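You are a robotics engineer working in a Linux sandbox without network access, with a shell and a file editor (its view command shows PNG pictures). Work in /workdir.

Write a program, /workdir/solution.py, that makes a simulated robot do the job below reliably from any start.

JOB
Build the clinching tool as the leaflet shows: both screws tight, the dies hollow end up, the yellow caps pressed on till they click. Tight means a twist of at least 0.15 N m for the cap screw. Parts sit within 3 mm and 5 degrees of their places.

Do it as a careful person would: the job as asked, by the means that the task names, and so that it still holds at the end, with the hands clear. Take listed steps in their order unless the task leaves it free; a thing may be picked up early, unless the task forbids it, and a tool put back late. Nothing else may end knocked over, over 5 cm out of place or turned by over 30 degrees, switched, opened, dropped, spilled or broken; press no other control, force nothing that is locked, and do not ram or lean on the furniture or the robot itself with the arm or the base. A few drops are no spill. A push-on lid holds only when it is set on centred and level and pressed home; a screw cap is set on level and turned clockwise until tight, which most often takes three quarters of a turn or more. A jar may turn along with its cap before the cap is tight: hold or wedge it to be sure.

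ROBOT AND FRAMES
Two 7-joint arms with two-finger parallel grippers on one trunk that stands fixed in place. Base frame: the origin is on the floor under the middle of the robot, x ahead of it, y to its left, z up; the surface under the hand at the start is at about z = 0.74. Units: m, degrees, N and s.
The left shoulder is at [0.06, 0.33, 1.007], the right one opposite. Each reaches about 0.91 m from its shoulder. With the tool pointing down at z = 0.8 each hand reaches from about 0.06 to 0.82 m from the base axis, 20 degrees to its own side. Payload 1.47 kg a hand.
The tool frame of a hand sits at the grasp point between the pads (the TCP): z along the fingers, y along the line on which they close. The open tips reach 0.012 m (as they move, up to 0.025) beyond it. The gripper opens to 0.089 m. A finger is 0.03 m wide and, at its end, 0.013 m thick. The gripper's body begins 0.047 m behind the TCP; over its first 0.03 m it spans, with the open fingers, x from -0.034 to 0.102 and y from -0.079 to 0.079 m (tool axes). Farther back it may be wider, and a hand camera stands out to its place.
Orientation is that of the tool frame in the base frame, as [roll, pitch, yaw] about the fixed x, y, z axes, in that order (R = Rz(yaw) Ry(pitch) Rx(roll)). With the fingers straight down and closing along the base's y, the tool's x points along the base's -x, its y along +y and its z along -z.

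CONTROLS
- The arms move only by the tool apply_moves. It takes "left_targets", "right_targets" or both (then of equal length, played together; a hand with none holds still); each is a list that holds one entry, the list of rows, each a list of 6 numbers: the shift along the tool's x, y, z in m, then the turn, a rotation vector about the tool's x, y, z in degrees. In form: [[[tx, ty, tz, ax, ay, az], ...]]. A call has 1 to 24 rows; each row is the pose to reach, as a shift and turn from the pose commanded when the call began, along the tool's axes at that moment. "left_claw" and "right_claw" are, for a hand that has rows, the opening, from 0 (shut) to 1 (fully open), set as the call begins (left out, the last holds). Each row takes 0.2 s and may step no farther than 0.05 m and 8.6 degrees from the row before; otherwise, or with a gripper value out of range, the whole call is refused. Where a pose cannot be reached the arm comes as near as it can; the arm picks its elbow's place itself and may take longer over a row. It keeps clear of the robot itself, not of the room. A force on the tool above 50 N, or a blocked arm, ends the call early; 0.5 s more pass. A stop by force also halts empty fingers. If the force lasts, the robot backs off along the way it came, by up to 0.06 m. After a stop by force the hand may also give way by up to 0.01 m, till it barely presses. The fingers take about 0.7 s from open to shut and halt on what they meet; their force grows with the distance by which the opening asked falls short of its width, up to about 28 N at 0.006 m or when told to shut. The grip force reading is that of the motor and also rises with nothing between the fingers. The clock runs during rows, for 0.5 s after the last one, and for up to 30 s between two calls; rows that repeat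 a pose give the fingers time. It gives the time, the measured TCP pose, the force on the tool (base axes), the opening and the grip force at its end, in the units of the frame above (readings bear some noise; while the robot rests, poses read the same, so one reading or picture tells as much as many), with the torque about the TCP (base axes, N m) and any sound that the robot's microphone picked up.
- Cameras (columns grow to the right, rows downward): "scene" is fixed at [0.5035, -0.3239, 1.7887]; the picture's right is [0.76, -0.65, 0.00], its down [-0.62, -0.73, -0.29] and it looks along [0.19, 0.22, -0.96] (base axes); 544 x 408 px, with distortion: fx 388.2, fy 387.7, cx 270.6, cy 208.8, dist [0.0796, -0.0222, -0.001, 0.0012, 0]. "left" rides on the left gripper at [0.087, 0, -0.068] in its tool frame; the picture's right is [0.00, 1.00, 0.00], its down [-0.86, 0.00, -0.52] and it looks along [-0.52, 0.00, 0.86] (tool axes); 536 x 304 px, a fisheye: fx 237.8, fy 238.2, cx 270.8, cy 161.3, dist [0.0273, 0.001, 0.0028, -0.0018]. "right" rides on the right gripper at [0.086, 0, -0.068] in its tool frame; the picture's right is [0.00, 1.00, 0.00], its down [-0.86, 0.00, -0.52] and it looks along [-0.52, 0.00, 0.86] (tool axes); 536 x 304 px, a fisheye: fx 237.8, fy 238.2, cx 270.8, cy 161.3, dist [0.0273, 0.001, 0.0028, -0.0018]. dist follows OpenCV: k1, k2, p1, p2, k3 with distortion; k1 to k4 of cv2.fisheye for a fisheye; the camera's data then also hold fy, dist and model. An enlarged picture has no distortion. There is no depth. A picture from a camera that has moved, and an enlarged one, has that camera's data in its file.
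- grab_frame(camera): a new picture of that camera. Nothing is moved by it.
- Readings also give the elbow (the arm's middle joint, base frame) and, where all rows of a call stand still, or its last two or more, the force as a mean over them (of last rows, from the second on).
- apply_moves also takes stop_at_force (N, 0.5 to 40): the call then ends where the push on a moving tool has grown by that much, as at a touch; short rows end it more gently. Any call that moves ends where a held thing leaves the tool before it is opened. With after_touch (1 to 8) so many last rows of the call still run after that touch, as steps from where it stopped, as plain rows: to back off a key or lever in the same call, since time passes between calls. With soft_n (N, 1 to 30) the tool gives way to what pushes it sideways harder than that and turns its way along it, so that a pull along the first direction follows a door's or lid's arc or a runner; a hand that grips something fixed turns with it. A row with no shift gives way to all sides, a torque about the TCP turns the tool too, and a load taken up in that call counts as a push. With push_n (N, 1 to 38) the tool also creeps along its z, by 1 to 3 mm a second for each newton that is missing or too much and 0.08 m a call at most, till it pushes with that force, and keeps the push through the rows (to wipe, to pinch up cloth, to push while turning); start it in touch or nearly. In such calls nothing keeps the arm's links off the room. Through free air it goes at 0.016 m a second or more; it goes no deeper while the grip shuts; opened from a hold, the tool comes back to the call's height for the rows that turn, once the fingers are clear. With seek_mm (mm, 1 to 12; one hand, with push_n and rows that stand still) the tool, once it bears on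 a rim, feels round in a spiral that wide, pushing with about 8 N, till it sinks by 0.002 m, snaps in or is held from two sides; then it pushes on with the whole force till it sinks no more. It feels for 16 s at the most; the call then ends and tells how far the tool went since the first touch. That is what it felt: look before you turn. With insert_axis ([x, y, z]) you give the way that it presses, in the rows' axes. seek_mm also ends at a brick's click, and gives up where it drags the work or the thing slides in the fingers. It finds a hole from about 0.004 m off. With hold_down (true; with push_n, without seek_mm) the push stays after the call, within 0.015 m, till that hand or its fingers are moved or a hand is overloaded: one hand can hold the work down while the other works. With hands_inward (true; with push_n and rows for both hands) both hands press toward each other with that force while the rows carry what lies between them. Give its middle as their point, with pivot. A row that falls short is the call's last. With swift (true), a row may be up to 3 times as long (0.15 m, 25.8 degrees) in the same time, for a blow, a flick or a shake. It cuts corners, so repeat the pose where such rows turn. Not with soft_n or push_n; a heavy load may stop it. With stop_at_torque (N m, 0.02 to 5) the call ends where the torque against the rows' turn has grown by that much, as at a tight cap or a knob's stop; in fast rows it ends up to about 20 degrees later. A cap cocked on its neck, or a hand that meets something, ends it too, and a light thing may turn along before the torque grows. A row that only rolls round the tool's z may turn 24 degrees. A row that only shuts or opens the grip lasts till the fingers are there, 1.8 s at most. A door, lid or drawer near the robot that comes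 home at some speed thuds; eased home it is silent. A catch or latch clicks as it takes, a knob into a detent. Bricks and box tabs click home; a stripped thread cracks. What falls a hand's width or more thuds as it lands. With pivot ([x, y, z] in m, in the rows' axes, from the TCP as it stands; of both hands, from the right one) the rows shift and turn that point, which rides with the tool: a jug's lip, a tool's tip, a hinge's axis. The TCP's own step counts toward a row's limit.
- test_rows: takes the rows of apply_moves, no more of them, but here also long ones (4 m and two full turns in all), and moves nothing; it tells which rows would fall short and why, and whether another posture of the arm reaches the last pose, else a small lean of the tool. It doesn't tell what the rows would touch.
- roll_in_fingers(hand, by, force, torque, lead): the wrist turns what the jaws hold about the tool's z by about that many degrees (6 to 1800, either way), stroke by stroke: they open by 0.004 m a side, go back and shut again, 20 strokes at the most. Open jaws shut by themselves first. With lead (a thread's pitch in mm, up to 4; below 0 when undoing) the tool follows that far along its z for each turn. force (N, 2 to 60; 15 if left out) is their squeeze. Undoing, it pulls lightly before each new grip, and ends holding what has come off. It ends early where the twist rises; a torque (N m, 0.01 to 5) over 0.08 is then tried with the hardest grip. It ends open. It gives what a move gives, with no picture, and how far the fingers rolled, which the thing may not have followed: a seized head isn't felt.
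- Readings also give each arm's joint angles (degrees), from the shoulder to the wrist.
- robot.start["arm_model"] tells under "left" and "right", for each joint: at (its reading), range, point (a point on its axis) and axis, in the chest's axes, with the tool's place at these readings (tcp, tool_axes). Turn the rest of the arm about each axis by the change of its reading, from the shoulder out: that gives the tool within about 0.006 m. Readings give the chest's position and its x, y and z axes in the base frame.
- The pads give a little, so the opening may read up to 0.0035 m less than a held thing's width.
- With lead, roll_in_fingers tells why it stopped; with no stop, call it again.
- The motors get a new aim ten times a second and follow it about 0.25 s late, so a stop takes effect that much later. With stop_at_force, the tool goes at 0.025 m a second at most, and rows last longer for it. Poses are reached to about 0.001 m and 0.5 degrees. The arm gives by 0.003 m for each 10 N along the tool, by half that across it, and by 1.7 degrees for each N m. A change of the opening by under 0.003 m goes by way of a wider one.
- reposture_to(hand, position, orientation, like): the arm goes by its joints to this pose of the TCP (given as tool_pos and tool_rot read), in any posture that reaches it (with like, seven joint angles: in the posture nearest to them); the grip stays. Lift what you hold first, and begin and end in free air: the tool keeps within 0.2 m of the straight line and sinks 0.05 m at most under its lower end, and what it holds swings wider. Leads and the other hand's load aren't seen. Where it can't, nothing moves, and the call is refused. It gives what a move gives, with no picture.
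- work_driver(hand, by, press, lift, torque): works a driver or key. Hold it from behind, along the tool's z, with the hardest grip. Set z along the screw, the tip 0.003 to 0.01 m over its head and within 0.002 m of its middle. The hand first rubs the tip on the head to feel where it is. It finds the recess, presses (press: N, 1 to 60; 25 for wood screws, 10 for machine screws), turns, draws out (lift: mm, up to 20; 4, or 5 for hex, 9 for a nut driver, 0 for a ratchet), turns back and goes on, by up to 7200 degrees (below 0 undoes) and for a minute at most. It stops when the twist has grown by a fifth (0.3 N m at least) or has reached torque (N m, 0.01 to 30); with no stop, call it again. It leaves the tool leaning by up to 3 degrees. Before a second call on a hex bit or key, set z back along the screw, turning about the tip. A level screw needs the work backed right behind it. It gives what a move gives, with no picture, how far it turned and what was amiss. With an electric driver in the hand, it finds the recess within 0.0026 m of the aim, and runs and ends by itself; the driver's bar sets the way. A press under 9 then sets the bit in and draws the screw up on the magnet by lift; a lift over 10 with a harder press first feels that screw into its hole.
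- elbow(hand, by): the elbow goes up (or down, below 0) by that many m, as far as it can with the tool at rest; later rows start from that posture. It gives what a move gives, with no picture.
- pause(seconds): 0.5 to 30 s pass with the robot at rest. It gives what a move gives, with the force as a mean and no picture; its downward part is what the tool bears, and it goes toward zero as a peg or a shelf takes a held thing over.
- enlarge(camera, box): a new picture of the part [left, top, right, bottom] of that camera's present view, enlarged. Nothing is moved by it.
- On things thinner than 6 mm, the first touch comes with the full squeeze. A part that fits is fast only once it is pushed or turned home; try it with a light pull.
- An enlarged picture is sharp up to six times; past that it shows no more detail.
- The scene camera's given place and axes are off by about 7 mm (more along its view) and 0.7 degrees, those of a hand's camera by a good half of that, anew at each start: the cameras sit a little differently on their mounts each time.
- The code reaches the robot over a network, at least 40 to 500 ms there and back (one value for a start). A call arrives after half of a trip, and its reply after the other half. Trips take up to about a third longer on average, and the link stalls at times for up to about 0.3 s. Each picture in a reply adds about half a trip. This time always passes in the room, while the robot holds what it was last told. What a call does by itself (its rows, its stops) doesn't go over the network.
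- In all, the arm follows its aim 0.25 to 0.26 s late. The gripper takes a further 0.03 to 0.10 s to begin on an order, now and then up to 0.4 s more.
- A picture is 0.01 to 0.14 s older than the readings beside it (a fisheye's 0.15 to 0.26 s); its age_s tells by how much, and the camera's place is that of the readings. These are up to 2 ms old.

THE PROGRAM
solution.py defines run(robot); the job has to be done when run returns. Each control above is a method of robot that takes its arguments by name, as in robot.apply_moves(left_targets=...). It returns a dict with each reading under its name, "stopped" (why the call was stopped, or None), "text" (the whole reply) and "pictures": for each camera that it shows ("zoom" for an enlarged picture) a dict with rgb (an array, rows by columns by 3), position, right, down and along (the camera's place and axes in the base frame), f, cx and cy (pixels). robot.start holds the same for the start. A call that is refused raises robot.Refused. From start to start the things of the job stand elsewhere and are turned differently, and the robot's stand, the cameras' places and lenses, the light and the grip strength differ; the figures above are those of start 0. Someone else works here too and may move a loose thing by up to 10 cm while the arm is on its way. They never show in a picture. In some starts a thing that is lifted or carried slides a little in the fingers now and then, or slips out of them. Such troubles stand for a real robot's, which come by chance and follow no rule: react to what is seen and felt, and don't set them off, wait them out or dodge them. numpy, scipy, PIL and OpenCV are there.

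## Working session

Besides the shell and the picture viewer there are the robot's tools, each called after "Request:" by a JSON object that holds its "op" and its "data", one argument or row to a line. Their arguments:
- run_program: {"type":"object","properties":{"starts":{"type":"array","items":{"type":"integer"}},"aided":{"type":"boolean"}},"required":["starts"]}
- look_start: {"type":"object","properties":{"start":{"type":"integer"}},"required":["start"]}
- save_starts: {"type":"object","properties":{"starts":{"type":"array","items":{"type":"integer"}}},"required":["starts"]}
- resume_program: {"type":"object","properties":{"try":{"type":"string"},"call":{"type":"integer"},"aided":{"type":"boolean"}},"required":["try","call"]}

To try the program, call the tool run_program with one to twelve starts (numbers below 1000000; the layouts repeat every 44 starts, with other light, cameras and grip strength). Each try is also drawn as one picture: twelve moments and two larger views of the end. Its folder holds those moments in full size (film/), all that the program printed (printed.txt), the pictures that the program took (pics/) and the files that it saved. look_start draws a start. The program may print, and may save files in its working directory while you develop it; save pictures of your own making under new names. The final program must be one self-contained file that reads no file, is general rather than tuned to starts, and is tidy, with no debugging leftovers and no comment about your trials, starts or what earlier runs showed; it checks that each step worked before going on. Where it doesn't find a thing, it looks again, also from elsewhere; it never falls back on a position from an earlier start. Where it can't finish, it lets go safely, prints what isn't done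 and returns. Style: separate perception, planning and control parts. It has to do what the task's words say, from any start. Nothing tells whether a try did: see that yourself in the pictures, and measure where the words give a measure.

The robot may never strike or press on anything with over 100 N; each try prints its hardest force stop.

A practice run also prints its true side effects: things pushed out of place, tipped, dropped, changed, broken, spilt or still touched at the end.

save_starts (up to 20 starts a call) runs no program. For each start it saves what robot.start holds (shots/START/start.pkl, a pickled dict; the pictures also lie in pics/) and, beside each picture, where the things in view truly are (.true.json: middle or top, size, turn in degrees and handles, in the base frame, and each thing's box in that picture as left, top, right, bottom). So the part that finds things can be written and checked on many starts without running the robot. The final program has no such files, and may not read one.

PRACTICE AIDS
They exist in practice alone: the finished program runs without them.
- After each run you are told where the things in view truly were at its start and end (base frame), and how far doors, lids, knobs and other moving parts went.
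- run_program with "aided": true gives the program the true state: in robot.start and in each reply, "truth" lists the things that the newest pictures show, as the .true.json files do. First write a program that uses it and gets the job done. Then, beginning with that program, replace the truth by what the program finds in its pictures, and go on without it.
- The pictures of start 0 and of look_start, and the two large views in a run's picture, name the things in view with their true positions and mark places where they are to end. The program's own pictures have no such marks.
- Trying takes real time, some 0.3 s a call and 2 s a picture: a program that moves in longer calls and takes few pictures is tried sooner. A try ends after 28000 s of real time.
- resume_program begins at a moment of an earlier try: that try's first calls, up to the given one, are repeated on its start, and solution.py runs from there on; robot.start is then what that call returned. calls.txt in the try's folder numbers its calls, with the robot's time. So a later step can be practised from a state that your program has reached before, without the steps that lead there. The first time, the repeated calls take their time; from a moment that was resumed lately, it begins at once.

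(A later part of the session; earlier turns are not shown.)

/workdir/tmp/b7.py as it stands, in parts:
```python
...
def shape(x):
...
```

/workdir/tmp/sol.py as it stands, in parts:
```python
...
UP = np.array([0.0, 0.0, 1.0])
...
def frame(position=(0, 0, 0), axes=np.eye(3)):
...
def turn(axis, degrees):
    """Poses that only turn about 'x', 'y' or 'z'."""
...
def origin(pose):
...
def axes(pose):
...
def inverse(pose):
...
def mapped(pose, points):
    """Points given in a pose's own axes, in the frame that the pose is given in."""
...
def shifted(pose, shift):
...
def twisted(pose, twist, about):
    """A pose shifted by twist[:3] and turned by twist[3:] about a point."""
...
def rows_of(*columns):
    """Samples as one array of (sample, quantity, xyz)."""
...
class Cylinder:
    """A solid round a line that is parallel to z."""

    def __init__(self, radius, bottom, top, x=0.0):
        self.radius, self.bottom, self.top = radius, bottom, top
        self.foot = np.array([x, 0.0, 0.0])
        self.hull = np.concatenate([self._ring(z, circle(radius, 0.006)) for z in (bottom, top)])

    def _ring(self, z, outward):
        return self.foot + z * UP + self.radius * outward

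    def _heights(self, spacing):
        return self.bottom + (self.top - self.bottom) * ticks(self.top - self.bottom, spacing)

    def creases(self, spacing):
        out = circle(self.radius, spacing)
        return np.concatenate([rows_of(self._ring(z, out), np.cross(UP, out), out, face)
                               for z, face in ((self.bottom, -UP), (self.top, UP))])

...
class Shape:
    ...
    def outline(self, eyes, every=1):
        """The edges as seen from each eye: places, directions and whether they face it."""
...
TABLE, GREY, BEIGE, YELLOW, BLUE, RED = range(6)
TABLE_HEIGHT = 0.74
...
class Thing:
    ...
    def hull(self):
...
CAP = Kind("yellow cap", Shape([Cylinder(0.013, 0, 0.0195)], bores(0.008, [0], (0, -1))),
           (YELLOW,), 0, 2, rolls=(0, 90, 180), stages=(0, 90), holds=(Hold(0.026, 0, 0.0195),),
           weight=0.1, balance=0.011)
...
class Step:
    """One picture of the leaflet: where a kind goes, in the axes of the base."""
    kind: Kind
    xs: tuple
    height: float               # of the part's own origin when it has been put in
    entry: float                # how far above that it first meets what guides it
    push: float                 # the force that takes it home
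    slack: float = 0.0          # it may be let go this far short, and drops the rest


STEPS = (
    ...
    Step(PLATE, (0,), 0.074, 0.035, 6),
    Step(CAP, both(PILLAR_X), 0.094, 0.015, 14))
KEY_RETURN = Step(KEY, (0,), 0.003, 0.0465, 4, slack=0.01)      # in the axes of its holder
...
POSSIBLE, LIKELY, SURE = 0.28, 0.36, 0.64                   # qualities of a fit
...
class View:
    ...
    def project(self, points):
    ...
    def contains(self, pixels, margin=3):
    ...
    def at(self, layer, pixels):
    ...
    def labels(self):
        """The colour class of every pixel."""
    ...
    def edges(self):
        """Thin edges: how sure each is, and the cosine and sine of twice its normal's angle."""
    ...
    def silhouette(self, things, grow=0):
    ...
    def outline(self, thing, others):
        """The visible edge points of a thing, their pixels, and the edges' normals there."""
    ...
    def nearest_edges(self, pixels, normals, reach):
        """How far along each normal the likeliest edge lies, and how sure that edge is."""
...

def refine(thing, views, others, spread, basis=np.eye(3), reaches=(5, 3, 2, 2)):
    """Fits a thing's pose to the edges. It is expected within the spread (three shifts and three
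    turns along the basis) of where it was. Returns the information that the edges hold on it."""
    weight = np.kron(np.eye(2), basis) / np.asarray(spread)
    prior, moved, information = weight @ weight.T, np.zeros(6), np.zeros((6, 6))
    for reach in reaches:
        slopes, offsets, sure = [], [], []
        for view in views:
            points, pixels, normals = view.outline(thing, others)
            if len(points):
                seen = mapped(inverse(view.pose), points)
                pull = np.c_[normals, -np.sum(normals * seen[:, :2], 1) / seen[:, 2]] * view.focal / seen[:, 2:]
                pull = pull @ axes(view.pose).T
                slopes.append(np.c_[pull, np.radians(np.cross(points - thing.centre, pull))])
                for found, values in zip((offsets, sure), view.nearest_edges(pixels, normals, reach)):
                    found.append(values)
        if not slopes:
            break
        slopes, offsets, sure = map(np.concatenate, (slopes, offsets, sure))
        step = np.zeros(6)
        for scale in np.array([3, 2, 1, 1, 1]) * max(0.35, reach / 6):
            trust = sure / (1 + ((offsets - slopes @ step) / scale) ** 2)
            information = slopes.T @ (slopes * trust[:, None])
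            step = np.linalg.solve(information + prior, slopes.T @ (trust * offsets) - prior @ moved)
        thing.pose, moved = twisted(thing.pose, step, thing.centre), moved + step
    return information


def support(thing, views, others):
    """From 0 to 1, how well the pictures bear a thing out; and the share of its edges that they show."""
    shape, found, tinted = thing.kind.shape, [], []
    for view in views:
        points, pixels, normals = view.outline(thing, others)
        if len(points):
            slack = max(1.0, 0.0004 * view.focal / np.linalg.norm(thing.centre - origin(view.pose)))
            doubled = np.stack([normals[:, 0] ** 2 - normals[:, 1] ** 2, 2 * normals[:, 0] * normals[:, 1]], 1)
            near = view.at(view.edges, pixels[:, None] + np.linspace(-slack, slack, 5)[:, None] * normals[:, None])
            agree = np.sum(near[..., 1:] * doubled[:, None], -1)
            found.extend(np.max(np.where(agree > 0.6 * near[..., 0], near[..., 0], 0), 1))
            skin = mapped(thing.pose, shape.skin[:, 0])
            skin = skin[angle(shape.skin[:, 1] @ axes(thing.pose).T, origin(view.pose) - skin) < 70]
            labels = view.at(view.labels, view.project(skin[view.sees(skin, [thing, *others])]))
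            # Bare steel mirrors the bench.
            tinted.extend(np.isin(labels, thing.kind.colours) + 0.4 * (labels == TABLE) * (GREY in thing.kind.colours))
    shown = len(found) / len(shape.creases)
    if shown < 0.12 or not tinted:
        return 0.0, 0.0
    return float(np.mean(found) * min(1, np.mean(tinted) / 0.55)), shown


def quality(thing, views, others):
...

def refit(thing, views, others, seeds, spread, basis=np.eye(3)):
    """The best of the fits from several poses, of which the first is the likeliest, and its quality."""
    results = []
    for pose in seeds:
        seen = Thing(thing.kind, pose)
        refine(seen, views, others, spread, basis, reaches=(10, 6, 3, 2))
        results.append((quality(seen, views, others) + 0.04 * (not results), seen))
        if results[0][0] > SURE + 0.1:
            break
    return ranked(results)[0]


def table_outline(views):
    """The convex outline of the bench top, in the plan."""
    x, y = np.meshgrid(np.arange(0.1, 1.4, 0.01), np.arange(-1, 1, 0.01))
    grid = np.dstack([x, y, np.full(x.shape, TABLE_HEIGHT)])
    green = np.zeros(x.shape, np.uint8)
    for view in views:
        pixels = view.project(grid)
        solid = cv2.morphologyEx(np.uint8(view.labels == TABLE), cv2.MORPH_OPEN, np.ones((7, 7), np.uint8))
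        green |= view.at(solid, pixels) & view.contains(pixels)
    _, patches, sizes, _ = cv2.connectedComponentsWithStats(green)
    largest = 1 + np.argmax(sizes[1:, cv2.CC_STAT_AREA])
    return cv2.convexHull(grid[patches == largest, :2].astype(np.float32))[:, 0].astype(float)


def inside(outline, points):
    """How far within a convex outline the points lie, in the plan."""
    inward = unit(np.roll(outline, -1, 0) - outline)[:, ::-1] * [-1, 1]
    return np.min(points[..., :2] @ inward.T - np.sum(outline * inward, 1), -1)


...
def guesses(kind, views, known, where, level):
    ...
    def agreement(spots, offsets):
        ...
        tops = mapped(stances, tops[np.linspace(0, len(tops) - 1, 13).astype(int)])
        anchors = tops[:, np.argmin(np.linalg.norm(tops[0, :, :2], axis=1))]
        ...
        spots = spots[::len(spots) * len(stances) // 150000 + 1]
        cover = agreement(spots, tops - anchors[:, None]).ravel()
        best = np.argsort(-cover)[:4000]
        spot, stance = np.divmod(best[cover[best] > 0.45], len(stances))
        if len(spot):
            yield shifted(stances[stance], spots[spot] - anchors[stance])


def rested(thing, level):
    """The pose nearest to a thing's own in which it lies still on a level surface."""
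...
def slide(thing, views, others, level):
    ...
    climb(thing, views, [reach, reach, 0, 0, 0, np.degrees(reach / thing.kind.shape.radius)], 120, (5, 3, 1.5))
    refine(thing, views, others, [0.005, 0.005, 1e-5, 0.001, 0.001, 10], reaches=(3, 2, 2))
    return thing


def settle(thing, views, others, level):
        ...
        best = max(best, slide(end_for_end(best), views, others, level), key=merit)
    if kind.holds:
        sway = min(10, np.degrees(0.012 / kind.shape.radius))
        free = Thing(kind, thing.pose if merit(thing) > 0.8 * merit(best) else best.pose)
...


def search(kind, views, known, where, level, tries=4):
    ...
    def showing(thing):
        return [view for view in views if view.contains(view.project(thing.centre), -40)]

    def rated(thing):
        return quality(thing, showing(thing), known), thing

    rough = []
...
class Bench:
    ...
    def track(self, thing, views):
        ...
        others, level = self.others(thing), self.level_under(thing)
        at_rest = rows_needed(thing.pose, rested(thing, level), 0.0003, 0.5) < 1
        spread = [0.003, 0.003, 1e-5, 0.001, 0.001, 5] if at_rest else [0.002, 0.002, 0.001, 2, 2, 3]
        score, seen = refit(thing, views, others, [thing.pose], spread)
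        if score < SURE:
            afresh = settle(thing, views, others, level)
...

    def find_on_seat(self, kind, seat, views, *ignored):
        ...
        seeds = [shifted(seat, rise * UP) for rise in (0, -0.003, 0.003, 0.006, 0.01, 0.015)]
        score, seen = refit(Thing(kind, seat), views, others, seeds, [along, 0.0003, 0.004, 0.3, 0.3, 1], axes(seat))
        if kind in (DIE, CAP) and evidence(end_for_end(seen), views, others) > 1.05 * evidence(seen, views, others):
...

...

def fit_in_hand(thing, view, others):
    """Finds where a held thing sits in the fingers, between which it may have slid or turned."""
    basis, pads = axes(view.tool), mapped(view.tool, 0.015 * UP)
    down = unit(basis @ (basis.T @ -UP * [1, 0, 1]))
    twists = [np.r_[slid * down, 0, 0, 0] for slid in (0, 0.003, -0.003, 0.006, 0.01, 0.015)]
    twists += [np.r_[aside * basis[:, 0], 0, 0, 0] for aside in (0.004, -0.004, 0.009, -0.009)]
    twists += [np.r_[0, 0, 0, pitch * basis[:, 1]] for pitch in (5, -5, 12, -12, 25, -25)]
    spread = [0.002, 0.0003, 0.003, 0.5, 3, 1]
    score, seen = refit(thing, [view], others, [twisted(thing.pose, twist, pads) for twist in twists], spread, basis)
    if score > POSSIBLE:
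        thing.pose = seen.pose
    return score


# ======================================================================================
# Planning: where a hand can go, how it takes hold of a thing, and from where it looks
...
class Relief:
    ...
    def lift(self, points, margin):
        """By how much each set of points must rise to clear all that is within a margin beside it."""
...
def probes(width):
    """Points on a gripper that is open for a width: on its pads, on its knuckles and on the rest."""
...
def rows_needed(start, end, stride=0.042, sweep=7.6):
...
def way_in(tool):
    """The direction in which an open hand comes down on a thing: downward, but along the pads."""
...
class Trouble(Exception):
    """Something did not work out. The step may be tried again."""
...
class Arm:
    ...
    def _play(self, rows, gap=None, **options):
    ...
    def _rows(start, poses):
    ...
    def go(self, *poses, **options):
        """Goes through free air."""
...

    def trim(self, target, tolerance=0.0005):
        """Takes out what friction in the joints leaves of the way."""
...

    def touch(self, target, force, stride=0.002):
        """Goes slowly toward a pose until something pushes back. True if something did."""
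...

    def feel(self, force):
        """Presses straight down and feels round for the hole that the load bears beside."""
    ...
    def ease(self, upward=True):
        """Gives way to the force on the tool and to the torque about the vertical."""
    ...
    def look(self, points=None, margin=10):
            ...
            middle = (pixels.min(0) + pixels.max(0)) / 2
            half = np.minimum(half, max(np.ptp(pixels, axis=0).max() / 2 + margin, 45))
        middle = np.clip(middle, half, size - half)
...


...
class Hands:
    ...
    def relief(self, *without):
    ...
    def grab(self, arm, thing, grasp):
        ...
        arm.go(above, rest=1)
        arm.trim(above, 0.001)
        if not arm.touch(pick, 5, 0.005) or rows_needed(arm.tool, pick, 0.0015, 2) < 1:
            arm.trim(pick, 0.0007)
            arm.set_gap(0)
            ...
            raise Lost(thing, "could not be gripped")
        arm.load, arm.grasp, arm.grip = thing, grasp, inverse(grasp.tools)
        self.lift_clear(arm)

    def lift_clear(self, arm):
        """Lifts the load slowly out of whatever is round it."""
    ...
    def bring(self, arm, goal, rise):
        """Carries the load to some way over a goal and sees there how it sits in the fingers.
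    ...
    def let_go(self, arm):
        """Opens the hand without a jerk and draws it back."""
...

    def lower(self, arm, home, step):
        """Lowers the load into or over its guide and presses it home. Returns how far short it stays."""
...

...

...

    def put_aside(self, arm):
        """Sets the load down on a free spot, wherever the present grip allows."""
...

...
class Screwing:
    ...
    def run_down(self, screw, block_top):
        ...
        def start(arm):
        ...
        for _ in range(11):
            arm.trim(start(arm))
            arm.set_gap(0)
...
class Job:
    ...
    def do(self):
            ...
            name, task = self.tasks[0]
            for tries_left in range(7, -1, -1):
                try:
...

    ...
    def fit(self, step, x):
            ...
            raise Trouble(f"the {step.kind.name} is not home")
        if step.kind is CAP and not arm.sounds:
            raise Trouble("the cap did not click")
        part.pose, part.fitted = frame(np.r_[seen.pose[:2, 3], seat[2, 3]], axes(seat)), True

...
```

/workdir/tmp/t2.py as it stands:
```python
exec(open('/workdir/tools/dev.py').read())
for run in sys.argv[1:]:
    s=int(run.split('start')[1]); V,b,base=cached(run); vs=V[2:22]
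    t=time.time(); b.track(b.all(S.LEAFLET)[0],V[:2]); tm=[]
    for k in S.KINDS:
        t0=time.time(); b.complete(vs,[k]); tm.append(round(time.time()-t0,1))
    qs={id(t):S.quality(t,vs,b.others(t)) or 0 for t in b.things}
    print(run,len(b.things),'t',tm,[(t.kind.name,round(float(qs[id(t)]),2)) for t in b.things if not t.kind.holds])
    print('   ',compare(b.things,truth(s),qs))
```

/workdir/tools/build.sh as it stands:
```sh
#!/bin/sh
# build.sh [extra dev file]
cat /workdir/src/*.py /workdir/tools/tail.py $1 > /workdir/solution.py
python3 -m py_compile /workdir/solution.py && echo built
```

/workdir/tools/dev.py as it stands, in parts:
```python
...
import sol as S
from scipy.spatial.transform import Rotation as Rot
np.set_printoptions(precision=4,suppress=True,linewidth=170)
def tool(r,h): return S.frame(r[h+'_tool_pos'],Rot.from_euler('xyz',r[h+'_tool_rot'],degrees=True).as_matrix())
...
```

View /workdir/tmp/a.png

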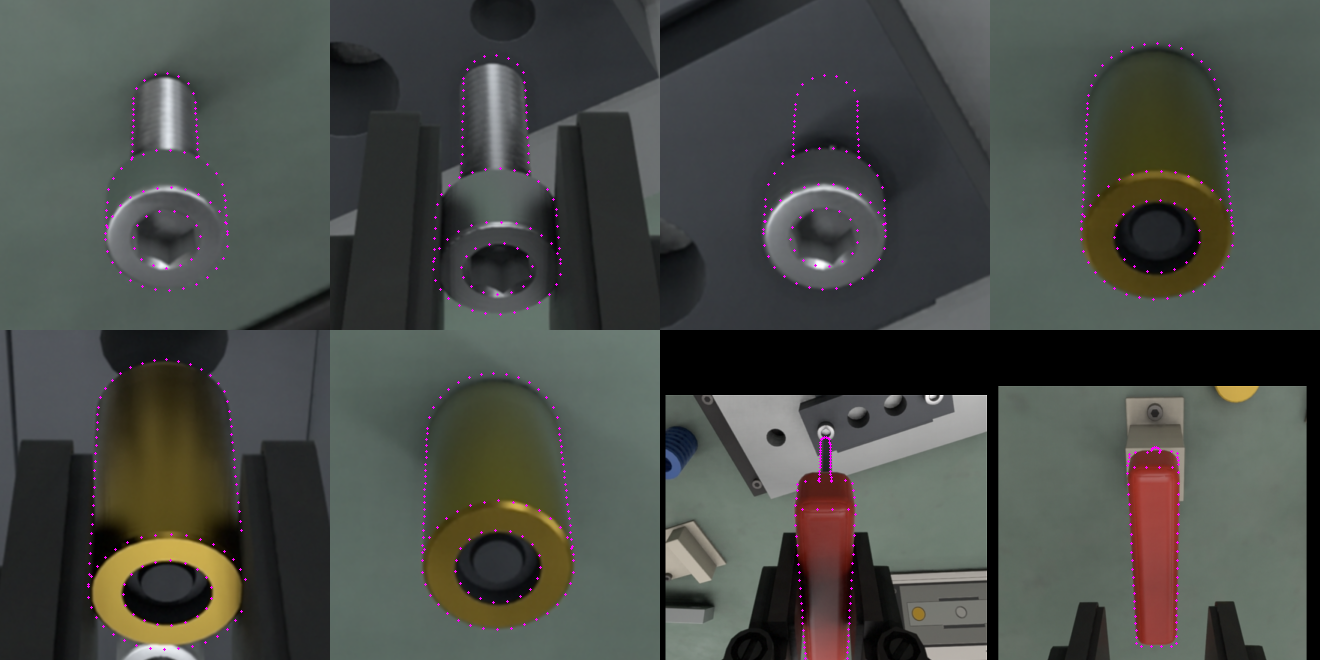

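```bash
cd /workdir; cat > tools/ed.py <<'EOF'
class Ed:
    def __init__(s,name):
        import glob; s.p=glob.glob(f'/workdir/src/{name}*')[0]; s.s=open(s.p).read()
    def rep(s,a,b,n=1):
        assert s.s.count(a)>=1 and (n==0 or s.s.count(a)==n),(s.s.count(a),a); s.s=s.s.replace(a,b); s.save(); return s
    def cut(s,a,b,new):
        i=s.s.index(a); j=len(s.s) if b is None else s.s.index(b,i+1); s.s=s.s[:i]+new+s.s[j:]; s.save(); return s
    def save(s): open(s.p,'w').write(s.s)
EOF
python3 - <<'EOF'
exec(open('/workdir/tools/ed.py').read())
Ed('a_').rep('''        return np.concatenate([rows_of(self._ring(z, out), np.cross(UP, out), out, face)
''','''        return np.concatenate([rows_of(self._ring(z, out) - self.BEVEL * (out + face), np.cross(UP, out), out, face)
''').rep('''    """A solid round a line that is parallel to z."""

''','''    """A solid round a line that is parallel to z."""

    BEVEL = 0.00015

''')
c=Ed('c_')
c.cut('def refine(','def support(','''def refine(thing, views, others, spread, reaches, about=None):
    """Fits a thing's pose to the edges. It is expected within the spread (three shifts and three turns, along
    the axes of a frame and about its origin) of where it was. Returns the information that the edges hold on it."""
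    about = frame(thing.centre) if about is None else about
    weight = np.kron(np.eye(2), axes(about)) / np.asarray(spread)
    # One more unknown for each picture: with its bevels, a loose part may look a little larger or smaller.
    prior = block_diag(weight @ weight.T, np.eye(len(views)) / (0.001 if thing.kind.holds else 1e-7) ** 2)
    moved, information = np.zeros(len(prior)), np.zeros_like(prior)
    for reach in reaches:
        slopes, offsets, sure, pivot = [], [], [], origin(about) + moved[:3]
        for view, own in zip(views, np.eye(len(views))):
            points, pixels, normals = view.outline(thing, others)
            if len(points):
                seen = mapped(inverse(view.pose), points)
                pull = np.c_[normals, -np.sum(normals * seen[:, :2], 1) / seen[:, 2]] * view.focal / seen[:, 2:]
                pull = pull @ axes(view.pose).T
                growth = np.sum(pull * (points - thing.centre), 1) / thing.kind.shape.radius
                slopes.append(np.c_[pull, np.radians(np.cross(points - pivot, pull)), np.outer(growth, own)])
                for found, values in zip((offsets, sure), view.nearest_edges(pixels, normals, reach)):
                    found.append(values)
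        if not slopes:
            break
        slopes, offsets, sure = map(np.concatenate, (slopes, offsets, sure))
        step = np.zeros(len(prior))
        for scale in np.array([3, 2, 1, 1, 1]) * max(0.35, reach / 6):
            trust = sure / (1 + ((offsets - slopes @ step) / scale) ** 2)
            information = slopes.T @ (slopes * trust[:, None])
            step = np.linalg.solve(information + prior, slopes.T @ (trust * offsets) - prior @ moved)
        thing.pose = twisted(thing.pose, step[:6], pivot)
        moved[:6] += step[:6]
    return information[:6, :6]


''')
c.rep('seeds, spread, basis=np.eye(3)):','seeds, spread, about=None):').rep('refine(seen, views, others, spread, basis, reaches=(10, 6, 3, 2))','refine(seen, views, others, spread, (10, 6, 3, 2), about)')
c.rep('], reaches=','], ',0)
c.rep('''    if kind.holds:
        sway''','''    if kind.holds and len(views) > 1:
        sway''')
c.cut('def table_outline(','def inside(','''def isolation(thing, views, others):
    """1 for a thing with nothing but the bench and known things round it, less if it is part of something else."""
    strange = []
    for view in views:
        width = int(0.012 * view.focal / np.linalg.norm(thing.centre - origin(view.pose)))
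        halo = view.silhouette([thing], width + 2) & ~view.silhouette([thing, view.fingers, *others], 2 + width // 4)
        strange.extend(view.labels[halo] != TABLE)
    return 1 - max(np.sum(strange) / (len(strange) + 50) - 0.12, 0) / 0.6


def table_outline(views):
    """The corners of the bench top, in the plan."""
    x, y = np.meshgrid(np.arange(0.1, 1.4, 0.01), np.arange(-1, 1, 0.01))
    grid = np.dstack([x, y, np.full(x.shape, TABLE_HEIGHT)])
    green = np.zeros(x.shape, np.uint8)
    for view in views:
        pixels = view.project(grid)
        solid = cv2.morphologyEx(np.uint8(view.labels == TABLE), cv2.MORPH_OPEN, np.ones((7, 7), np.uint8))
        green |= view.at(solid, pixels) & view.contains(pixels)
    _, patches, sizes, _ = cv2.connectedComponentsWithStats(green)
    largest = 1 + np.argmax(sizes[1:, cv2.CC_STAT_AREA])
    return cv2.convexHull(cv2.boxPoints(cv2.minAreaRect(grid[patches == largest, :2].astype(np.float32))))[:, 0].astype(float)


''')
c.rep('''        cover = agreement(spots, tops - anchors[:, None]).ravel()
        best = np.argsort(-cover)[:4000]
        spot, stance = np.divmod(best[cover[best] > 0.45], len(stances))
''','''        hull = mapped(stances[0], shape.hull)
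        compass = mapped(turn("z", np.arange(0, 360, 45)), [1, 0, 0])
        beside = compass * (np.max(hull @ compass.T, 0)[:, None] + 0.012) + hull[:, 2].mean() * UP
        cover = agreement(spots, tops - anchors[:, None]).ravel()
        margin = agreement(spots, mapped(stances @ inverse(stances[0]), beside) - anchors[:, None]).ravel()
        best = np.argsort(0.5 * margin - cover)[:4000]
        spot, stance = np.divmod(best[cover[best] > 0.45], len(stances))
''')
c.rep('''        return quality(thing, showing(thing), known), thing
''','''        near = showing(thing)
        return quality(thing, near, known) * (isolation(thing, near, known) if kind.holds else 1), thing
''')
Ed('a_').rep('from scipy.spatial.transform','from scipy.linalg import block_diag\nfrom scipy.spatial.transform')
d=Ed('d_')
d.rep('0.3, 0.3, 1], axes(seat))','0.3, 0.3, 1], seat)')
d.cut('def fit_in_hand',None,'''def fit_in_hand(thing, view, others):
    """Finds where a held thing sits in the fingers, between which it may have slid down or turned."""
    across, down = view.tool[:3, 1], way_in(view.tool)
    pads = frame(mapped(view.tool, 0.018 * UP), np.stack([np.cross(across, down), across, down], 1))
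    slips = [frame((0, 0, slid)) for slid in (0, 0.003, -0.003, 0.006, 0.01, 0.015)]
    slips += [frame((aside, 0, 0)) for aside in (0.003, -0.003, 0.006, -0.006, 0.01, -0.01)]
    slips += [turn("y", pitch) for pitch in (5, -5, 12, -12, 25, -25)]
    seeds = pads @ np.array(slips) @ inverse(pads) @ thing.pose
    score, seen = refit(thing, [view], others, seeds, [0.0004, 0.0003, 0.003, 0.3, 2, 0.5], pads)
    if score > POSSIBLE:
        thing.pose = seen.pose
    return score


''')
f=Ed('f_')
f.cut('    def trim(','    def touch(','''    def trim(self, target, tolerance=0.0006):
        """Takes out what friction in the joints leaves of the way."""
        for _ in range(4):
            error = self._rows(self.tool, [target])
            miss = origin(target) - origin(self.tool)
            if np.linalg.norm(miss * [1, 1, 0.5]) < tolerance and np.linalg.norm(error[0, 3:]) < 0.5:
                break
            self._play(np.repeat(0.75 * error, 2, 0))

''')
f.rep('margin, 45))','margin, 80))')
h=Ed('h_')
h.rep('''        arm.load, arm.grasp, arm.grip = thing, grasp, inverse(grasp.tools)
''','''        slack = mapped(inverse(arm.tool), origin(pick)) * [1, 0, 1]     # the pads have centred it
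        arm.load, arm.grasp, arm.grip = thing, grasp, shifted(inverse(grasp.tools), slack)
''')
h.rep('arm.trim(pick, 0.0007)','arm.trim(pick, 0.0009)').rep('arm.trim(above, 0.001)','arm.trim(above, 0.0012)')
h.cut('    def lower(','    def put_aside(','''    def lower(self, arm, height, force):
        """Lowers the tool to a height for as long as that force gets it on. Returns how far short it stays."""
        def press(force):
            arm.touch(shifted(arm.tool, (height - 0.003 - arm.tool[2, 3]) * UP), force, 0.003)
            return arm.tool[2, 3] - height

        short = press(4)
        for _ in range(5):
            arm.ease(upward=False)
            before, short = short, press(force)
            if short < 0.001 or short > before - 0.0007:
                break
        return short

    def insert(self, arm, goal, step):
        """Puts the load in its seat and lets it go."""
        for attempt in range(3):
            home = self.bring(arm, goal, step.entry)
            pads, knuckles, _ = probes(arm.grasp.widths)
            early = np.clip(self.relief(arm.load).lift(mapped(home, np.r_[pads, knuckles]), 0.002) + 0.004, 0, step.slack)
            leeway, arm.sounds = (step.entry - early) / 2, ""
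            short = self.lower(arm, home[2, 3] + early, step.push)
            if short > leeway and attempt:
                arm.feel(4)
                short = self.lower(arm, home[2, 3] + early, step.push)
            if short < leeway and (not step.clicks or self.click(arm)):
                return self.let_go(arm)
            self.lift_clear(arm)
        raise Trouble(f"the {step.kind.name} does not go in")

    @staticmethod
    def click(arm):
        """Presses the load on until it clicks. If nothing is heard, a light pull tells whether it is fast."""
        for force in 20, 30:
            if "snap" not in arm.sounds:
                arm.touch(shifted(arm.tool, -0.015 * UP), force)
        return "snap" in arm.sounds or arm.touch(shifted(arm.tool, 0.006 * UP), 4)

''')
Ed('b_').rep('''and drops the rest
''','''and drops the rest
    clicks: bool = False
''').rep('0.015, 14))','0.015, 14, clicks=True))')
j=Ed('j_')
j.rep('''        if step.kind is CAP and not arm.sounds:
            raise Trouble("the cap did not click")
''','').rep('range(7, -1, -1)','range(11, -1, -1)')
Ed('i_').rep('arm.trim(above, 0.001)','arm.trim(above, 0.0012)').rep('arm.trim(start(arm))','arm.trim(start(arm), 0.0008)')
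EOF
sed -i "s/_wrap(Hands,'lower'.*/_wrap(Hands,'lower',lambda r,p,s,a,h,st:'short %.1f calls %d F%s %s'%(r*1000,len(REC.log)-p,a.force,a.sounds),lambda *a:len(REC.log))/" tools/trace.py
rm tmp/cal_*.pkl; sed -i 's/vs=V\[2:22\]/vs=V[2:22]/' tmp/t2.py; python3 -c "exec(open('/workdir/tools/dev.py').read())"
(timeout 560 python3 tmp/t2.py 016_start0 016_start1 > tmp/o1.txt 2>&1 &) ; sleep 2; timeout 560 python3 tmp/t2.py 017_start6 016_start13; sleep 20; cat tmp/o1.txt
```

```text
017_start6 18 t [2.7, 1.5, 0.8, 2.6, 15.4, 3.6, 7.8, 4.7, 7.6, 4.6, 16.7] [('leaflet', 0.73), ('base', 0.91), ('rack', 0.83), ('rest', 0.84), ('key holder', 0.83)]
    key q0.64 1.8 T0/1 | plate q0.87 0.1 T0/0 | block q0.84 0.5 T0/0 | sprin q0.85 0.1 T0/0 | sprin q0.82 0.6 T0/0 | pilla q0.88 0.3 T0/0 | pilla q0.81 0.5 T0/0 | cap q0.87 0.5 T0/0 | cap q0.85 0.6 T0/0 | die q0.93 0.6 T0/0 | die q0.88 0.1 T0/0 | screw q0.71 0.7 T0/0 | screw q0.70 0.7 T0/0
016_start13 18 t [2.9, 1.3, 0.7, 1.1, 11.4, 6.4, 7.2, 7.2, 12.2, 7.2, 116.1] [('leaflet', 0.81), ('base', 0.91), ('rack', 0.83), ('rest', 0.86), ('key holder', 0.81)]
    key q0.70 4.8!! T0/1 | plate q0.87 0.3 T36/36 | block q0.90 0.3 T0/0 | sprin q0.92 0.7 T0/0 | sprin q0.86 0.3 T0/0 | pilla q0.78 0.5 T0/0 | pilla q0.79 0.8 T0/0 | cap q0.88 0.5 T0/0 | cap q0.84 0.4 T0/0 | die q0.88 0.3 T0/0 | die q0.85 0.5 T0/0 | screw q0.45 0.8 T83/82 | screw q0.42 2.4 T83/81
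016_start0 18 t [2.4, 1.8, 1.2, 3.9, 16.6, 4.0, 6.5, 5.5, 5.2, 5.9, 17.8] [('leaflet', 0.37), ('base', 0.91), ('rack', 0.82), ('rest', 0.87), ('key holder', 0.82)]
    key q0.60 1.8 T0/1 | plate q0.88 0.4 T0/0 | block q0.88 0.7 T0/0 | sprin q0.87 0.7 T0/0 | sprin q0.85 0.8 T0/0 | pilla q0.87 0.2 T0/0 | pilla q0.81 0.3 T0/0 | cap q0.87 0.8 T0/0 | cap q0.84 0.5 T0/0 | die q0.87 0.5 T0/0 | die q0.87 0.3 T0/0 | screw q0.78 0.7 T0/0 | screw q0.69 0.6 T0/0
016_start1 18 t [3.1, 1.8, 0.8, 0.9, 18.0, 7.5, 6.8, 6.8, 10.6, 2.9, 45.0] [('leaflet', 0.77), ('base', 0.92), ('rack', 0.83), ('rest', 0.87), ('key holder', 0.83)]
    key q0.69 2.4 T0/1 | plate q0.85 0.6 T11/12 | block q0.86 0.5 T0/0 | sprin q0.88 0.9 T0/0 | sprin q0.85 0.1 T0/0 | pilla q0.77 0.6 T0/0 | pilla q0.74 0.3 T0/0 | cap q0.88 0.5 T0/0 | cap q0.87 0.3 T0/0 | die q0.96 0.5 T0/0 | die q0.86 0.4 T0/0 | screw q0.72 0.6 T0/0 | screw q0.56 0.5 T30/33
```

```bash
cd /workdir; python3 - <<'EOF'
exec(open('/workdir/tools/ed.py').read())
Ed('d_').rep('''        at_rest = rows_needed(thing.pose, rested(thing, level), 0.0003, 0.5) < 1
        spread = [0.003, 0.003, 1e-5, 0.001, 0.001, 5] if at_rest else [0.002, 0.002, 0.001, 2, 2, 3]
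        score, seen = refit(thing, views, others, [thing.pose], spread)
''','''        if rows_needed(thing.pose, rested(thing, level), 0.0035, 0.5) < 1:
            score, seen = refit(thing, views, others, [rested(thing, level)], [0.003, 0.003, 1e-5, 0.001, 0.001, 5])
        else:
            score, seen = refit(thing, views, others, [thing.pose], [0.001, 0.001, 0.0005, 1, 1, 2])
''')
Ed('c_').rep('''        return [view for view in views if view.contains(view.project(thing.centre), -40)]
''','''        near = [view for view in views if view.contains(view.project(thing.centre), -40)]
        return near[::len(near) // 7 + 1]
''')
EOF
tools/build.sh tools/trace.py
```

```text
built
```

Request:
{"op": "run_program", "data": {
  "starts": [6,7,10,15],
  "aided": true
}}

```text
start 6: the program ran to its end; ended at 1168 s after 633 calls; force stops 0; side effects: none; picture: runs/020_start6/film.png
truly, at the start (base frame, m): die block middle [0.286, 0.523, 0.749], turned 167.0 degrees; clinch die middle [0.582, 0.477, 0.755], turned -117.0 degrees; guide pillar middle [0.447, 0.496, 0.792], turned -61.0 degrees; die spring middle [0.263, 0.179, 0.762], turned -89.0 degrees; clinch die middle [0.613, 0.379, 0.755], turned -121.0 degrees; guide pillar middle [0.655, 0.599, 0.792], turned -149.0 degrees; die spring middle [0.505, -0.021, 0.762], turned 163.0 degrees; punch plate middle [0.554, 0.19, 0.77], turned -109.0 degrees; cap screw middle [0.66, 0.416, 0.756], turned 131.0 degrees; stop cap middle [0.365, -0.041, 0.75], turned -166.0 degrees; cap screw middle [0.31, 0.195, 0.756], turned 63.0 degrees; stop cap middle [0.287, -0.027, 0.75], turned -59.0 degrees; t-handle hex key middle [0.39, -0.232, 0.811], turned -90.0 degrees; leaflet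 middle [0.799, 0.179, 0.873], turned -88.0 degrees
truly, at the end (base frame, m): die block middle [0.42, 0.15, 0.774], turned 90.0 degrees; clinch die middle [0.421, 0.164, 0.78], turned 141.0 degrees; guide pillar middle [0.42, 0.066, 0.797], turned -120.0 degrees; die spring middle [0.42, 0.233, 0.792], turned -54.0 degrees; clinch die middle [0.421, 0.136, 0.78], turned 123.0 degrees; guide pillar middle [0.42, 0.234, 0.797], turned 28.0 degrees; die spring middle [0.42, 0.067, 0.792], turned -170.0 degrees; punch plate middle [0.42, 0.15, 0.83], turned -90.0 degrees; cap screw middle [0.42, 0.19, 0.775], turned 36.0 degrees; stop cap middle [0.42, 0.066, 0.844], turned -118.0 degrees; cap screw middle [0.42, 0.11, 0.775], turned 32.0 degrees; stop cap middle [0.42, 0.234, 0.844], turned -13.0 degrees; t-handle hex key middle [0.391, -0.232, 0.811], turned -90.0 degrees
Trying to fit pillar 2 of 2: the left arm fell short.
Trying to fit pillar 2 of 2: the left arm was stopped (stopped in row 4 (left hand): the held thing left the tool; the commanded pose is now the measured one).
Trying to fit pillar 2 of 2: the left arm fell short.
Trying to fit pillar 2 of 2: the left arm was stopped (stopped in row 4 (left hand): the held thing left the tool; the commanded pose is now the measured one).
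Trying to fit pillar 2 of 2: the left arm fell short.
Trying to fit pillar 2 of 2: the left arm was stopped (stopped in row 1 (left hand): the held thing left the tool; the commanded pose is now the measured one).
Trying to fit pillar 2 of 2: the pillar could not be gripped.
In the last pictures a spring is not clearly in its place.
The clinching tool is built.

start 7: the program ran to its end; ended at 905 s after 488 calls; force stops 0; side effects: none; picture: runs/020_start7/film.png
truly, at the start (base frame, m): die block middle [0.442, 0.455, 0.749], turned -39.0 degrees; clinch die middle [0.351, 0.531, 0.755], turned -65.0 degrees; guide pillar middle [0.343, 0.392, 0.792], turned -145.0 degrees; die spring middle [0.452, -0.076, 0.762], turned -34.0 degrees; clinch die middle [0.603, 0.23, 0.755], turned 113.0 degrees; guide pillar middle [0.492, 0.347, 0.792], turned 147.0 degrees; die spring middle [0.368, -0.06, 0.762], turned 86.0 degrees; punch plate middle [0.624, -0.265, 0.766], turned -114.0 degrees; cap screw middle [0.618, 0.356, 0.756], turned -135.0 degrees; stop cap middle [0.487, -0.235, 0.75], turned -126.0 degrees; cap screw middle [0.565, 0.174, 0.756], turned 65.0 degrees; stop cap middle [0.337, -0.11, 0.75], turned -164.0 degrees; t-handle hex key middle [0.44, -0.282, 0.811], turned -90.0 degrees
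truly, at the end (base frame, m): die block middle [0.47, 0.099, 0.774], turned -90.0 degrees; clinch die middle [0.47, 0.113, 0.78], turned 177.0 degrees; guide pillar middle [0.343, 0.392, 0.792], turned -145.0 degrees; die spring middle [0.452, -0.076, 0.762], turned -34.0 degrees; clinch die middle [0.47, 0.085, 0.78], turned 31.0 degrees; guide pillar middle [0.504, 0.204, 0.773], turned -179.0 degrees; die spring middle [0.368, -0.06, 0.762], turned 86.0 degrees; punch plate middle [0.624, -0.265, 0.766], turned -114.0 degrees; cap screw middle [0.47, 0.14, 0.775], turned 167.0 degrees; stop cap middle [0.487, -0.235, 0.75], turned -126.0 degrees; cap screw middle [0.47, 0.06, 0.775], turned 25.0 degrees; stop cap middle [0.337, -0.11, 0.75], turned -164.0 degrees; t-handle hex key middle [0.44, -0.281, 0.811], turned -90.0 degrees
Trying to fit pillar 1 of 2: the pillar has slipped out of the fingers.
Stopped: a pillar could not be found. Not done: fit pillar 1 of 2, fit pillar 2 of 2, fit spring 1 of 2, fit spring 2 of 2, fit punch plate 1 of 1, fit yellow cap 1 of 2, fit yellow cap 2 of 2, check the finished tool.

start 10: the program ran to its end; ended at 1258 s after 646 calls; force stops 0; side effects: none; picture: runs/020_start10/film.png
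truly, at the start (base frame, m): die block middle [0.381, 0.3, 0.749], turned 164.0 degrees; clinch die middle [0.52, 0.572, 0.755], turned 150.0 degrees; guide pillar middle [0.35, 0.449, 0.792], turned 173.0 degrees; die spring middle [0.293, -0.099, 0.762], turned 49.0 degrees; clinch die middle [0.48, 0.407, 0.755], turned -141.0 degrees; guide pillar middle [0.357, 0.369, 0.792], turned 77.0 degrees; die spring middle [0.464, -0.128, 0.762], turned -74.0 degrees; punch plate middle [0.611, 0.13, 0.77], turned -88.0 degrees; cap screw middle [0.395, 0.433, 0.756], turned 140.0 degrees; stop cap middle [0.326, 0.114, 0.75], turned -130.0 degrees; cap screw middle [0.535, 0.208, 0.756], turned 169.0 degrees; stop cap middle [0.307, 0.002, 0.75], turned 28.0 degrees; t-handle hex key middle [0.44, -0.282, 0.811], turned -90.0 degrees; leaflet middle [0.762, 0.036, 0.873], turned -91.0 degrees
truly, at the end (base frame, m): die block middle [0.47, 0.1, 0.774], turned 90.0 degrees; clinch die middle [0.47, 0.114, 0.78], turned 37.0 degrees; guide pillar middle [0.47, 0.184, 0.797], turned 109.0 degrees; die spring middle [0.47, 0.184, 0.792], turned 112.0 degrees; clinch die middle [0.471, 0.086, 0.78], turned 120.0 degrees; guide pillar middle [0.47, 0.016, 0.797], turned 52.0 degrees; die spring middle [0.47, 0.016, 0.792], turned -36.0 degrees; punch plate middle [0.47, 0.1, 0.83], turned -90.0 degrees; cap screw middle [0.47, 0.14, 0.775], turned 93.0 degrees; stop cap middle [0.47, 0.016, 0.844], turned -144.0 degrees; cap screw middle [0.47, 0.06, 0.775], turned 121.0 degrees; stop cap middle [0.47, 0.184, 0.844], turned 59.0 degrees; t-handle hex key middle [0.44, -0.28, 0.811], turned -91.0 degrees
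Trying to fit yellow cap 2 of 2: no hand can get at the yellow cap.
In the last pictures a spring is not clearly in its place.
In the last pictures a spring is not clearly in its place.
In the last pictures a pillar is not clearly in its place.
The clinching tool is built.

start 15: the program ran to its end; ended at 1042 s after 569 calls; force stops 0; side effects: none; picture: runs/020_start15/film.png
truly, at the start (base frame, m): die block middle [0.699, 0.452, 0.749], turned -123.0 degrees; clinch die middle [0.297, 0.598, 0.755], turned 27.0 degrees; guide pillar middle [0.307, 0.5, 0.792], turned -7.0 degrees; die spring middle [0.514, 0.151, 0.762], turned -156.0 degrees; clinch die middle [0.585, 0.27, 0.755], turned -104.0 degrees; guide pillar middle [0.425, 0.356, 0.792], turned -42.0 degrees; die spring middle [0.463, -0.04, 0.762], turned 123.0 degrees; punch plate middle [0.596, 0.097, 0.77], turned -87.0 degrees; cap screw middle [0.522, 0.254, 0.756], turned -107.0 degrees; stop cap middle [0.286, -0.218, 0.75], turned 79.0 degrees; cap screw middle [0.331, 0.164, 0.756], turned -25.0 degrees; stop cap middle [0.601, -0.098, 0.75], turned 111.0 degrees; t-handle hex key middle [0.39, -0.232, 0.811], turned -90.0 degrees
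truly, at the end (base frame, m): die block middle [0.42, 0.15, 0.774], turned 90.0 degrees; clinch die middle [0.42, 0.164, 0.78], turned -127.0 degrees; guide pillar middle [0.42, 0.234, 0.797], turned -36.0 degrees; die spring middle [0.42, 0.234, 0.792], turned -148.0 degrees; clinch die middle [0.42, 0.136, 0.78], turned 172.0 degrees; guide pillar middle [0.42, 0.066, 0.797], turned -75.0 degrees; die spring middle [0.42, 0.066, 0.792], turned 134.0 degrees; punch plate middle [0.42, 0.15, 0.83], turned -90.0 degrees; cap screw middle [0.42, 0.19, 0.775], turned 156.0 degrees; stop cap middle [0.42, 0.234, 0.844], turned -139.0 degrees; cap screw middle [0.42, 0.11, 0.775], turned -67.0 degrees; stop cap middle [0.42, 0.066, 0.844], turned 151.0 degrees; t-handle hex key middle [0.39, -0.228, 0.811], turned -90.0 degrees
In the last pictures a spring is not clearly in its place.
The clinching tool is built.
```

```bash
cd /workdir; ls; wc -l src/*.py; ls runs | tail -12; cat tools/build.sh; cat tools/trace.py; cat tools/tail.py
```

```text
__pycache__
pics
runs
shots
solution.py
src
start0
tmp
tools
  254 src/a_geometry.py
  170 src/b_models.py
  432 src/c_perception.py
   93 src/d_bench.py
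  332 src/e_planning.py
  189 src/f_arm.py
  139 src/g_eyes.py
  158 src/h_hands.py
   72 src/i_screws.py
  193 src/j_job.py
 2032 total
016_start0
016_start1
016_start13
016_start7
017_start6
017_start7
018_start7
019_start7
020_start10
020_start15
020_start6
020_start7
#!/bin/sh
# build.sh [extra dev file]
cat /workdir/src/*.py /workdir/tools/tail.py $1 > /workdir/solution.py
python3 -m py_compile /workdir/solution.py && echo built


# ---- development tracer ----
_TR=open('trace.txt','w')
def _t(*a):
    print('%4d %5.0f'%(len(REC.log),REC.clock),*a,file=_TR,flush=True)
def _d(a,b,basis=np.eye(3)):
    return 'd(%.1f %.1f %.1f)mm (%.1f %.1f %.1f)deg'%(*((origin(b)-origin(a))@basis*1000),*(rotation_vector(axes(b)@axes(a).T)@basis))
def _wrap(owner,name,post,pre=lambda *a,**k:None):
    f=getattr(owner,name) if not isinstance(owner,dict) else owner[name]
    def g(*a,**k):
        p=pre(*a,**k); t0=_time.process_time()
        r=f(*a,**k); m=post(r,p,*a,**k)
        if m: _t(name,m,'[%.1fs]'%(_time.process_time()-t0) if _time.process_time()-t0>3 else '')
        return r
    if isinstance(owner,dict): owner[name]=g
    else: setattr(owner,name,g)
def _desc(m,R):
    if not np.isfinite(m.cost): return 'INF'
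    pl=m.goal@m.grasp.tools
    return '%s c%.1f %s w%.0f b%.0f lean%.0f/%.0f spin%.0f/%.0f'%('LR'[m.arm],m.cost,'seat' if m.seated else 'stage%s T%.0f'%(origin(m.goal)[:2].round(2),tilt(m.goal)),m.grasp.widths*1000,m.grasp.bearings*1000,angle(z_axis(m.pick),-UP),angle(z_axis(pl),-UP),R[m.arm].wrist(m.pick)[1],R[m.arm].wrist(pl)[1])
_G=globals()
for _n in('plan_move','plan_key'): _wrap(_G,_n,lambda r,p,R,b,t,*a:t.kind.name+' '+_desc(r,R))
_wrap(Bench,'discover',lambda r,p,s,k,v:k.name+(' none' if r is None else ' %s T%.0f q%.2f'%(r.centre.round(4),tilt(r.pose),quality(r,v,s.others(r)))) if r is None or r.doubtful or len(v)<15 else None)
_wrap(Bench,'track',lambda r,p,s,t,v:'%s %s q%.2f %s'%(t.kind.name,r,quality(t,v,s.others(t)),_d(p,t.pose)),lambda s,t,v:t.pose)
_wrap(_G,'fit_in_hand',lambda r,p,t,v,o:'q%.2f %s'%(r,_d(p,t.pose,axes(v.tool))),lambda t,v,o:t.pose)
_wrap(Bench,'find_on_seat',lambda r,p,s,k,seat,v,*i:k.name+(' none' if r is None else ' q%.2f %s'%(quality(r,v,s.others(*i)),_d(seat,r.pose))))
_wrap(Hands,'lower',lambda r,p,s,a,h,st:'short %.1f calls %d F%s %s'%(r*1000,len(REC.log)-p,a.force,a.sounds),lambda *a:len(REC.log))
_wrap(Arm,'feel',lambda r,p,a,f:_d(p,a.tool),lambda a,f:a.tool)
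_wrap(Arm,'can_follow',lambda r,p,a,*x:None if r else 'NO')
_wrap(Screwing,'run_down',lambda r,p,s,t,z:'calls %d'%(len(REC.log)-p),lambda *a:len(REC.log))
_wrap(Screwing,'stroke',lambda r,p,s,a,t:'%s calls %d peak %.2f'%(r,len(REC.log)-p,max(q[a.side+'_ft_torque'][2] for n,k,q in REC.log[p:] if n=='apply_moves')),lambda *a:len(REC.log))
_wrap(Job,'recover',lambda r,p,s,t:'done',lambda s,t:_t('TROUBLE',t))
_wrap(Eyes,'take_stock',lambda r,p,s:'%d things'%len(s.bench.things))


# ---- development tail ----
import pickle as _pickle, traceback as _tb, time as _time
class _Rec:
    def __init__(s, robot):
        s._r=robot; s.start=robot.start; s.Refused=robot.Refused; s.log=[]; s.clock=0
    def __getattr__(s,name):
        f=getattr(s._r,name)
        def call(**kw):
            try: r=f(**kw)
            except s.Refused as e:
                s.log.append((name,kw,str(e))); raise
            q={k:v for k,v in r.items() if k!='pictures'}
            s.clock=r.get('clock',s.clock)
            if r.get('pictures'): q['pictures']={c:{k:v for k,v in p.items() if k!='rgb'} for c,p in r['pictures'].items()}
            s.log.append((name,kw,q))
            return r
        return call
_run=run
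def run(robot):
    global REC
    REC=_Rec(robot)
    try: (_dev if '_dev' in globals() else _run)(REC)
    except Exception: _tb.print_exc(file=__import__('sys').stdout)
    finally: _pickle.dump((robot.start,REC.log),open('rec.pkl','wb'))
```

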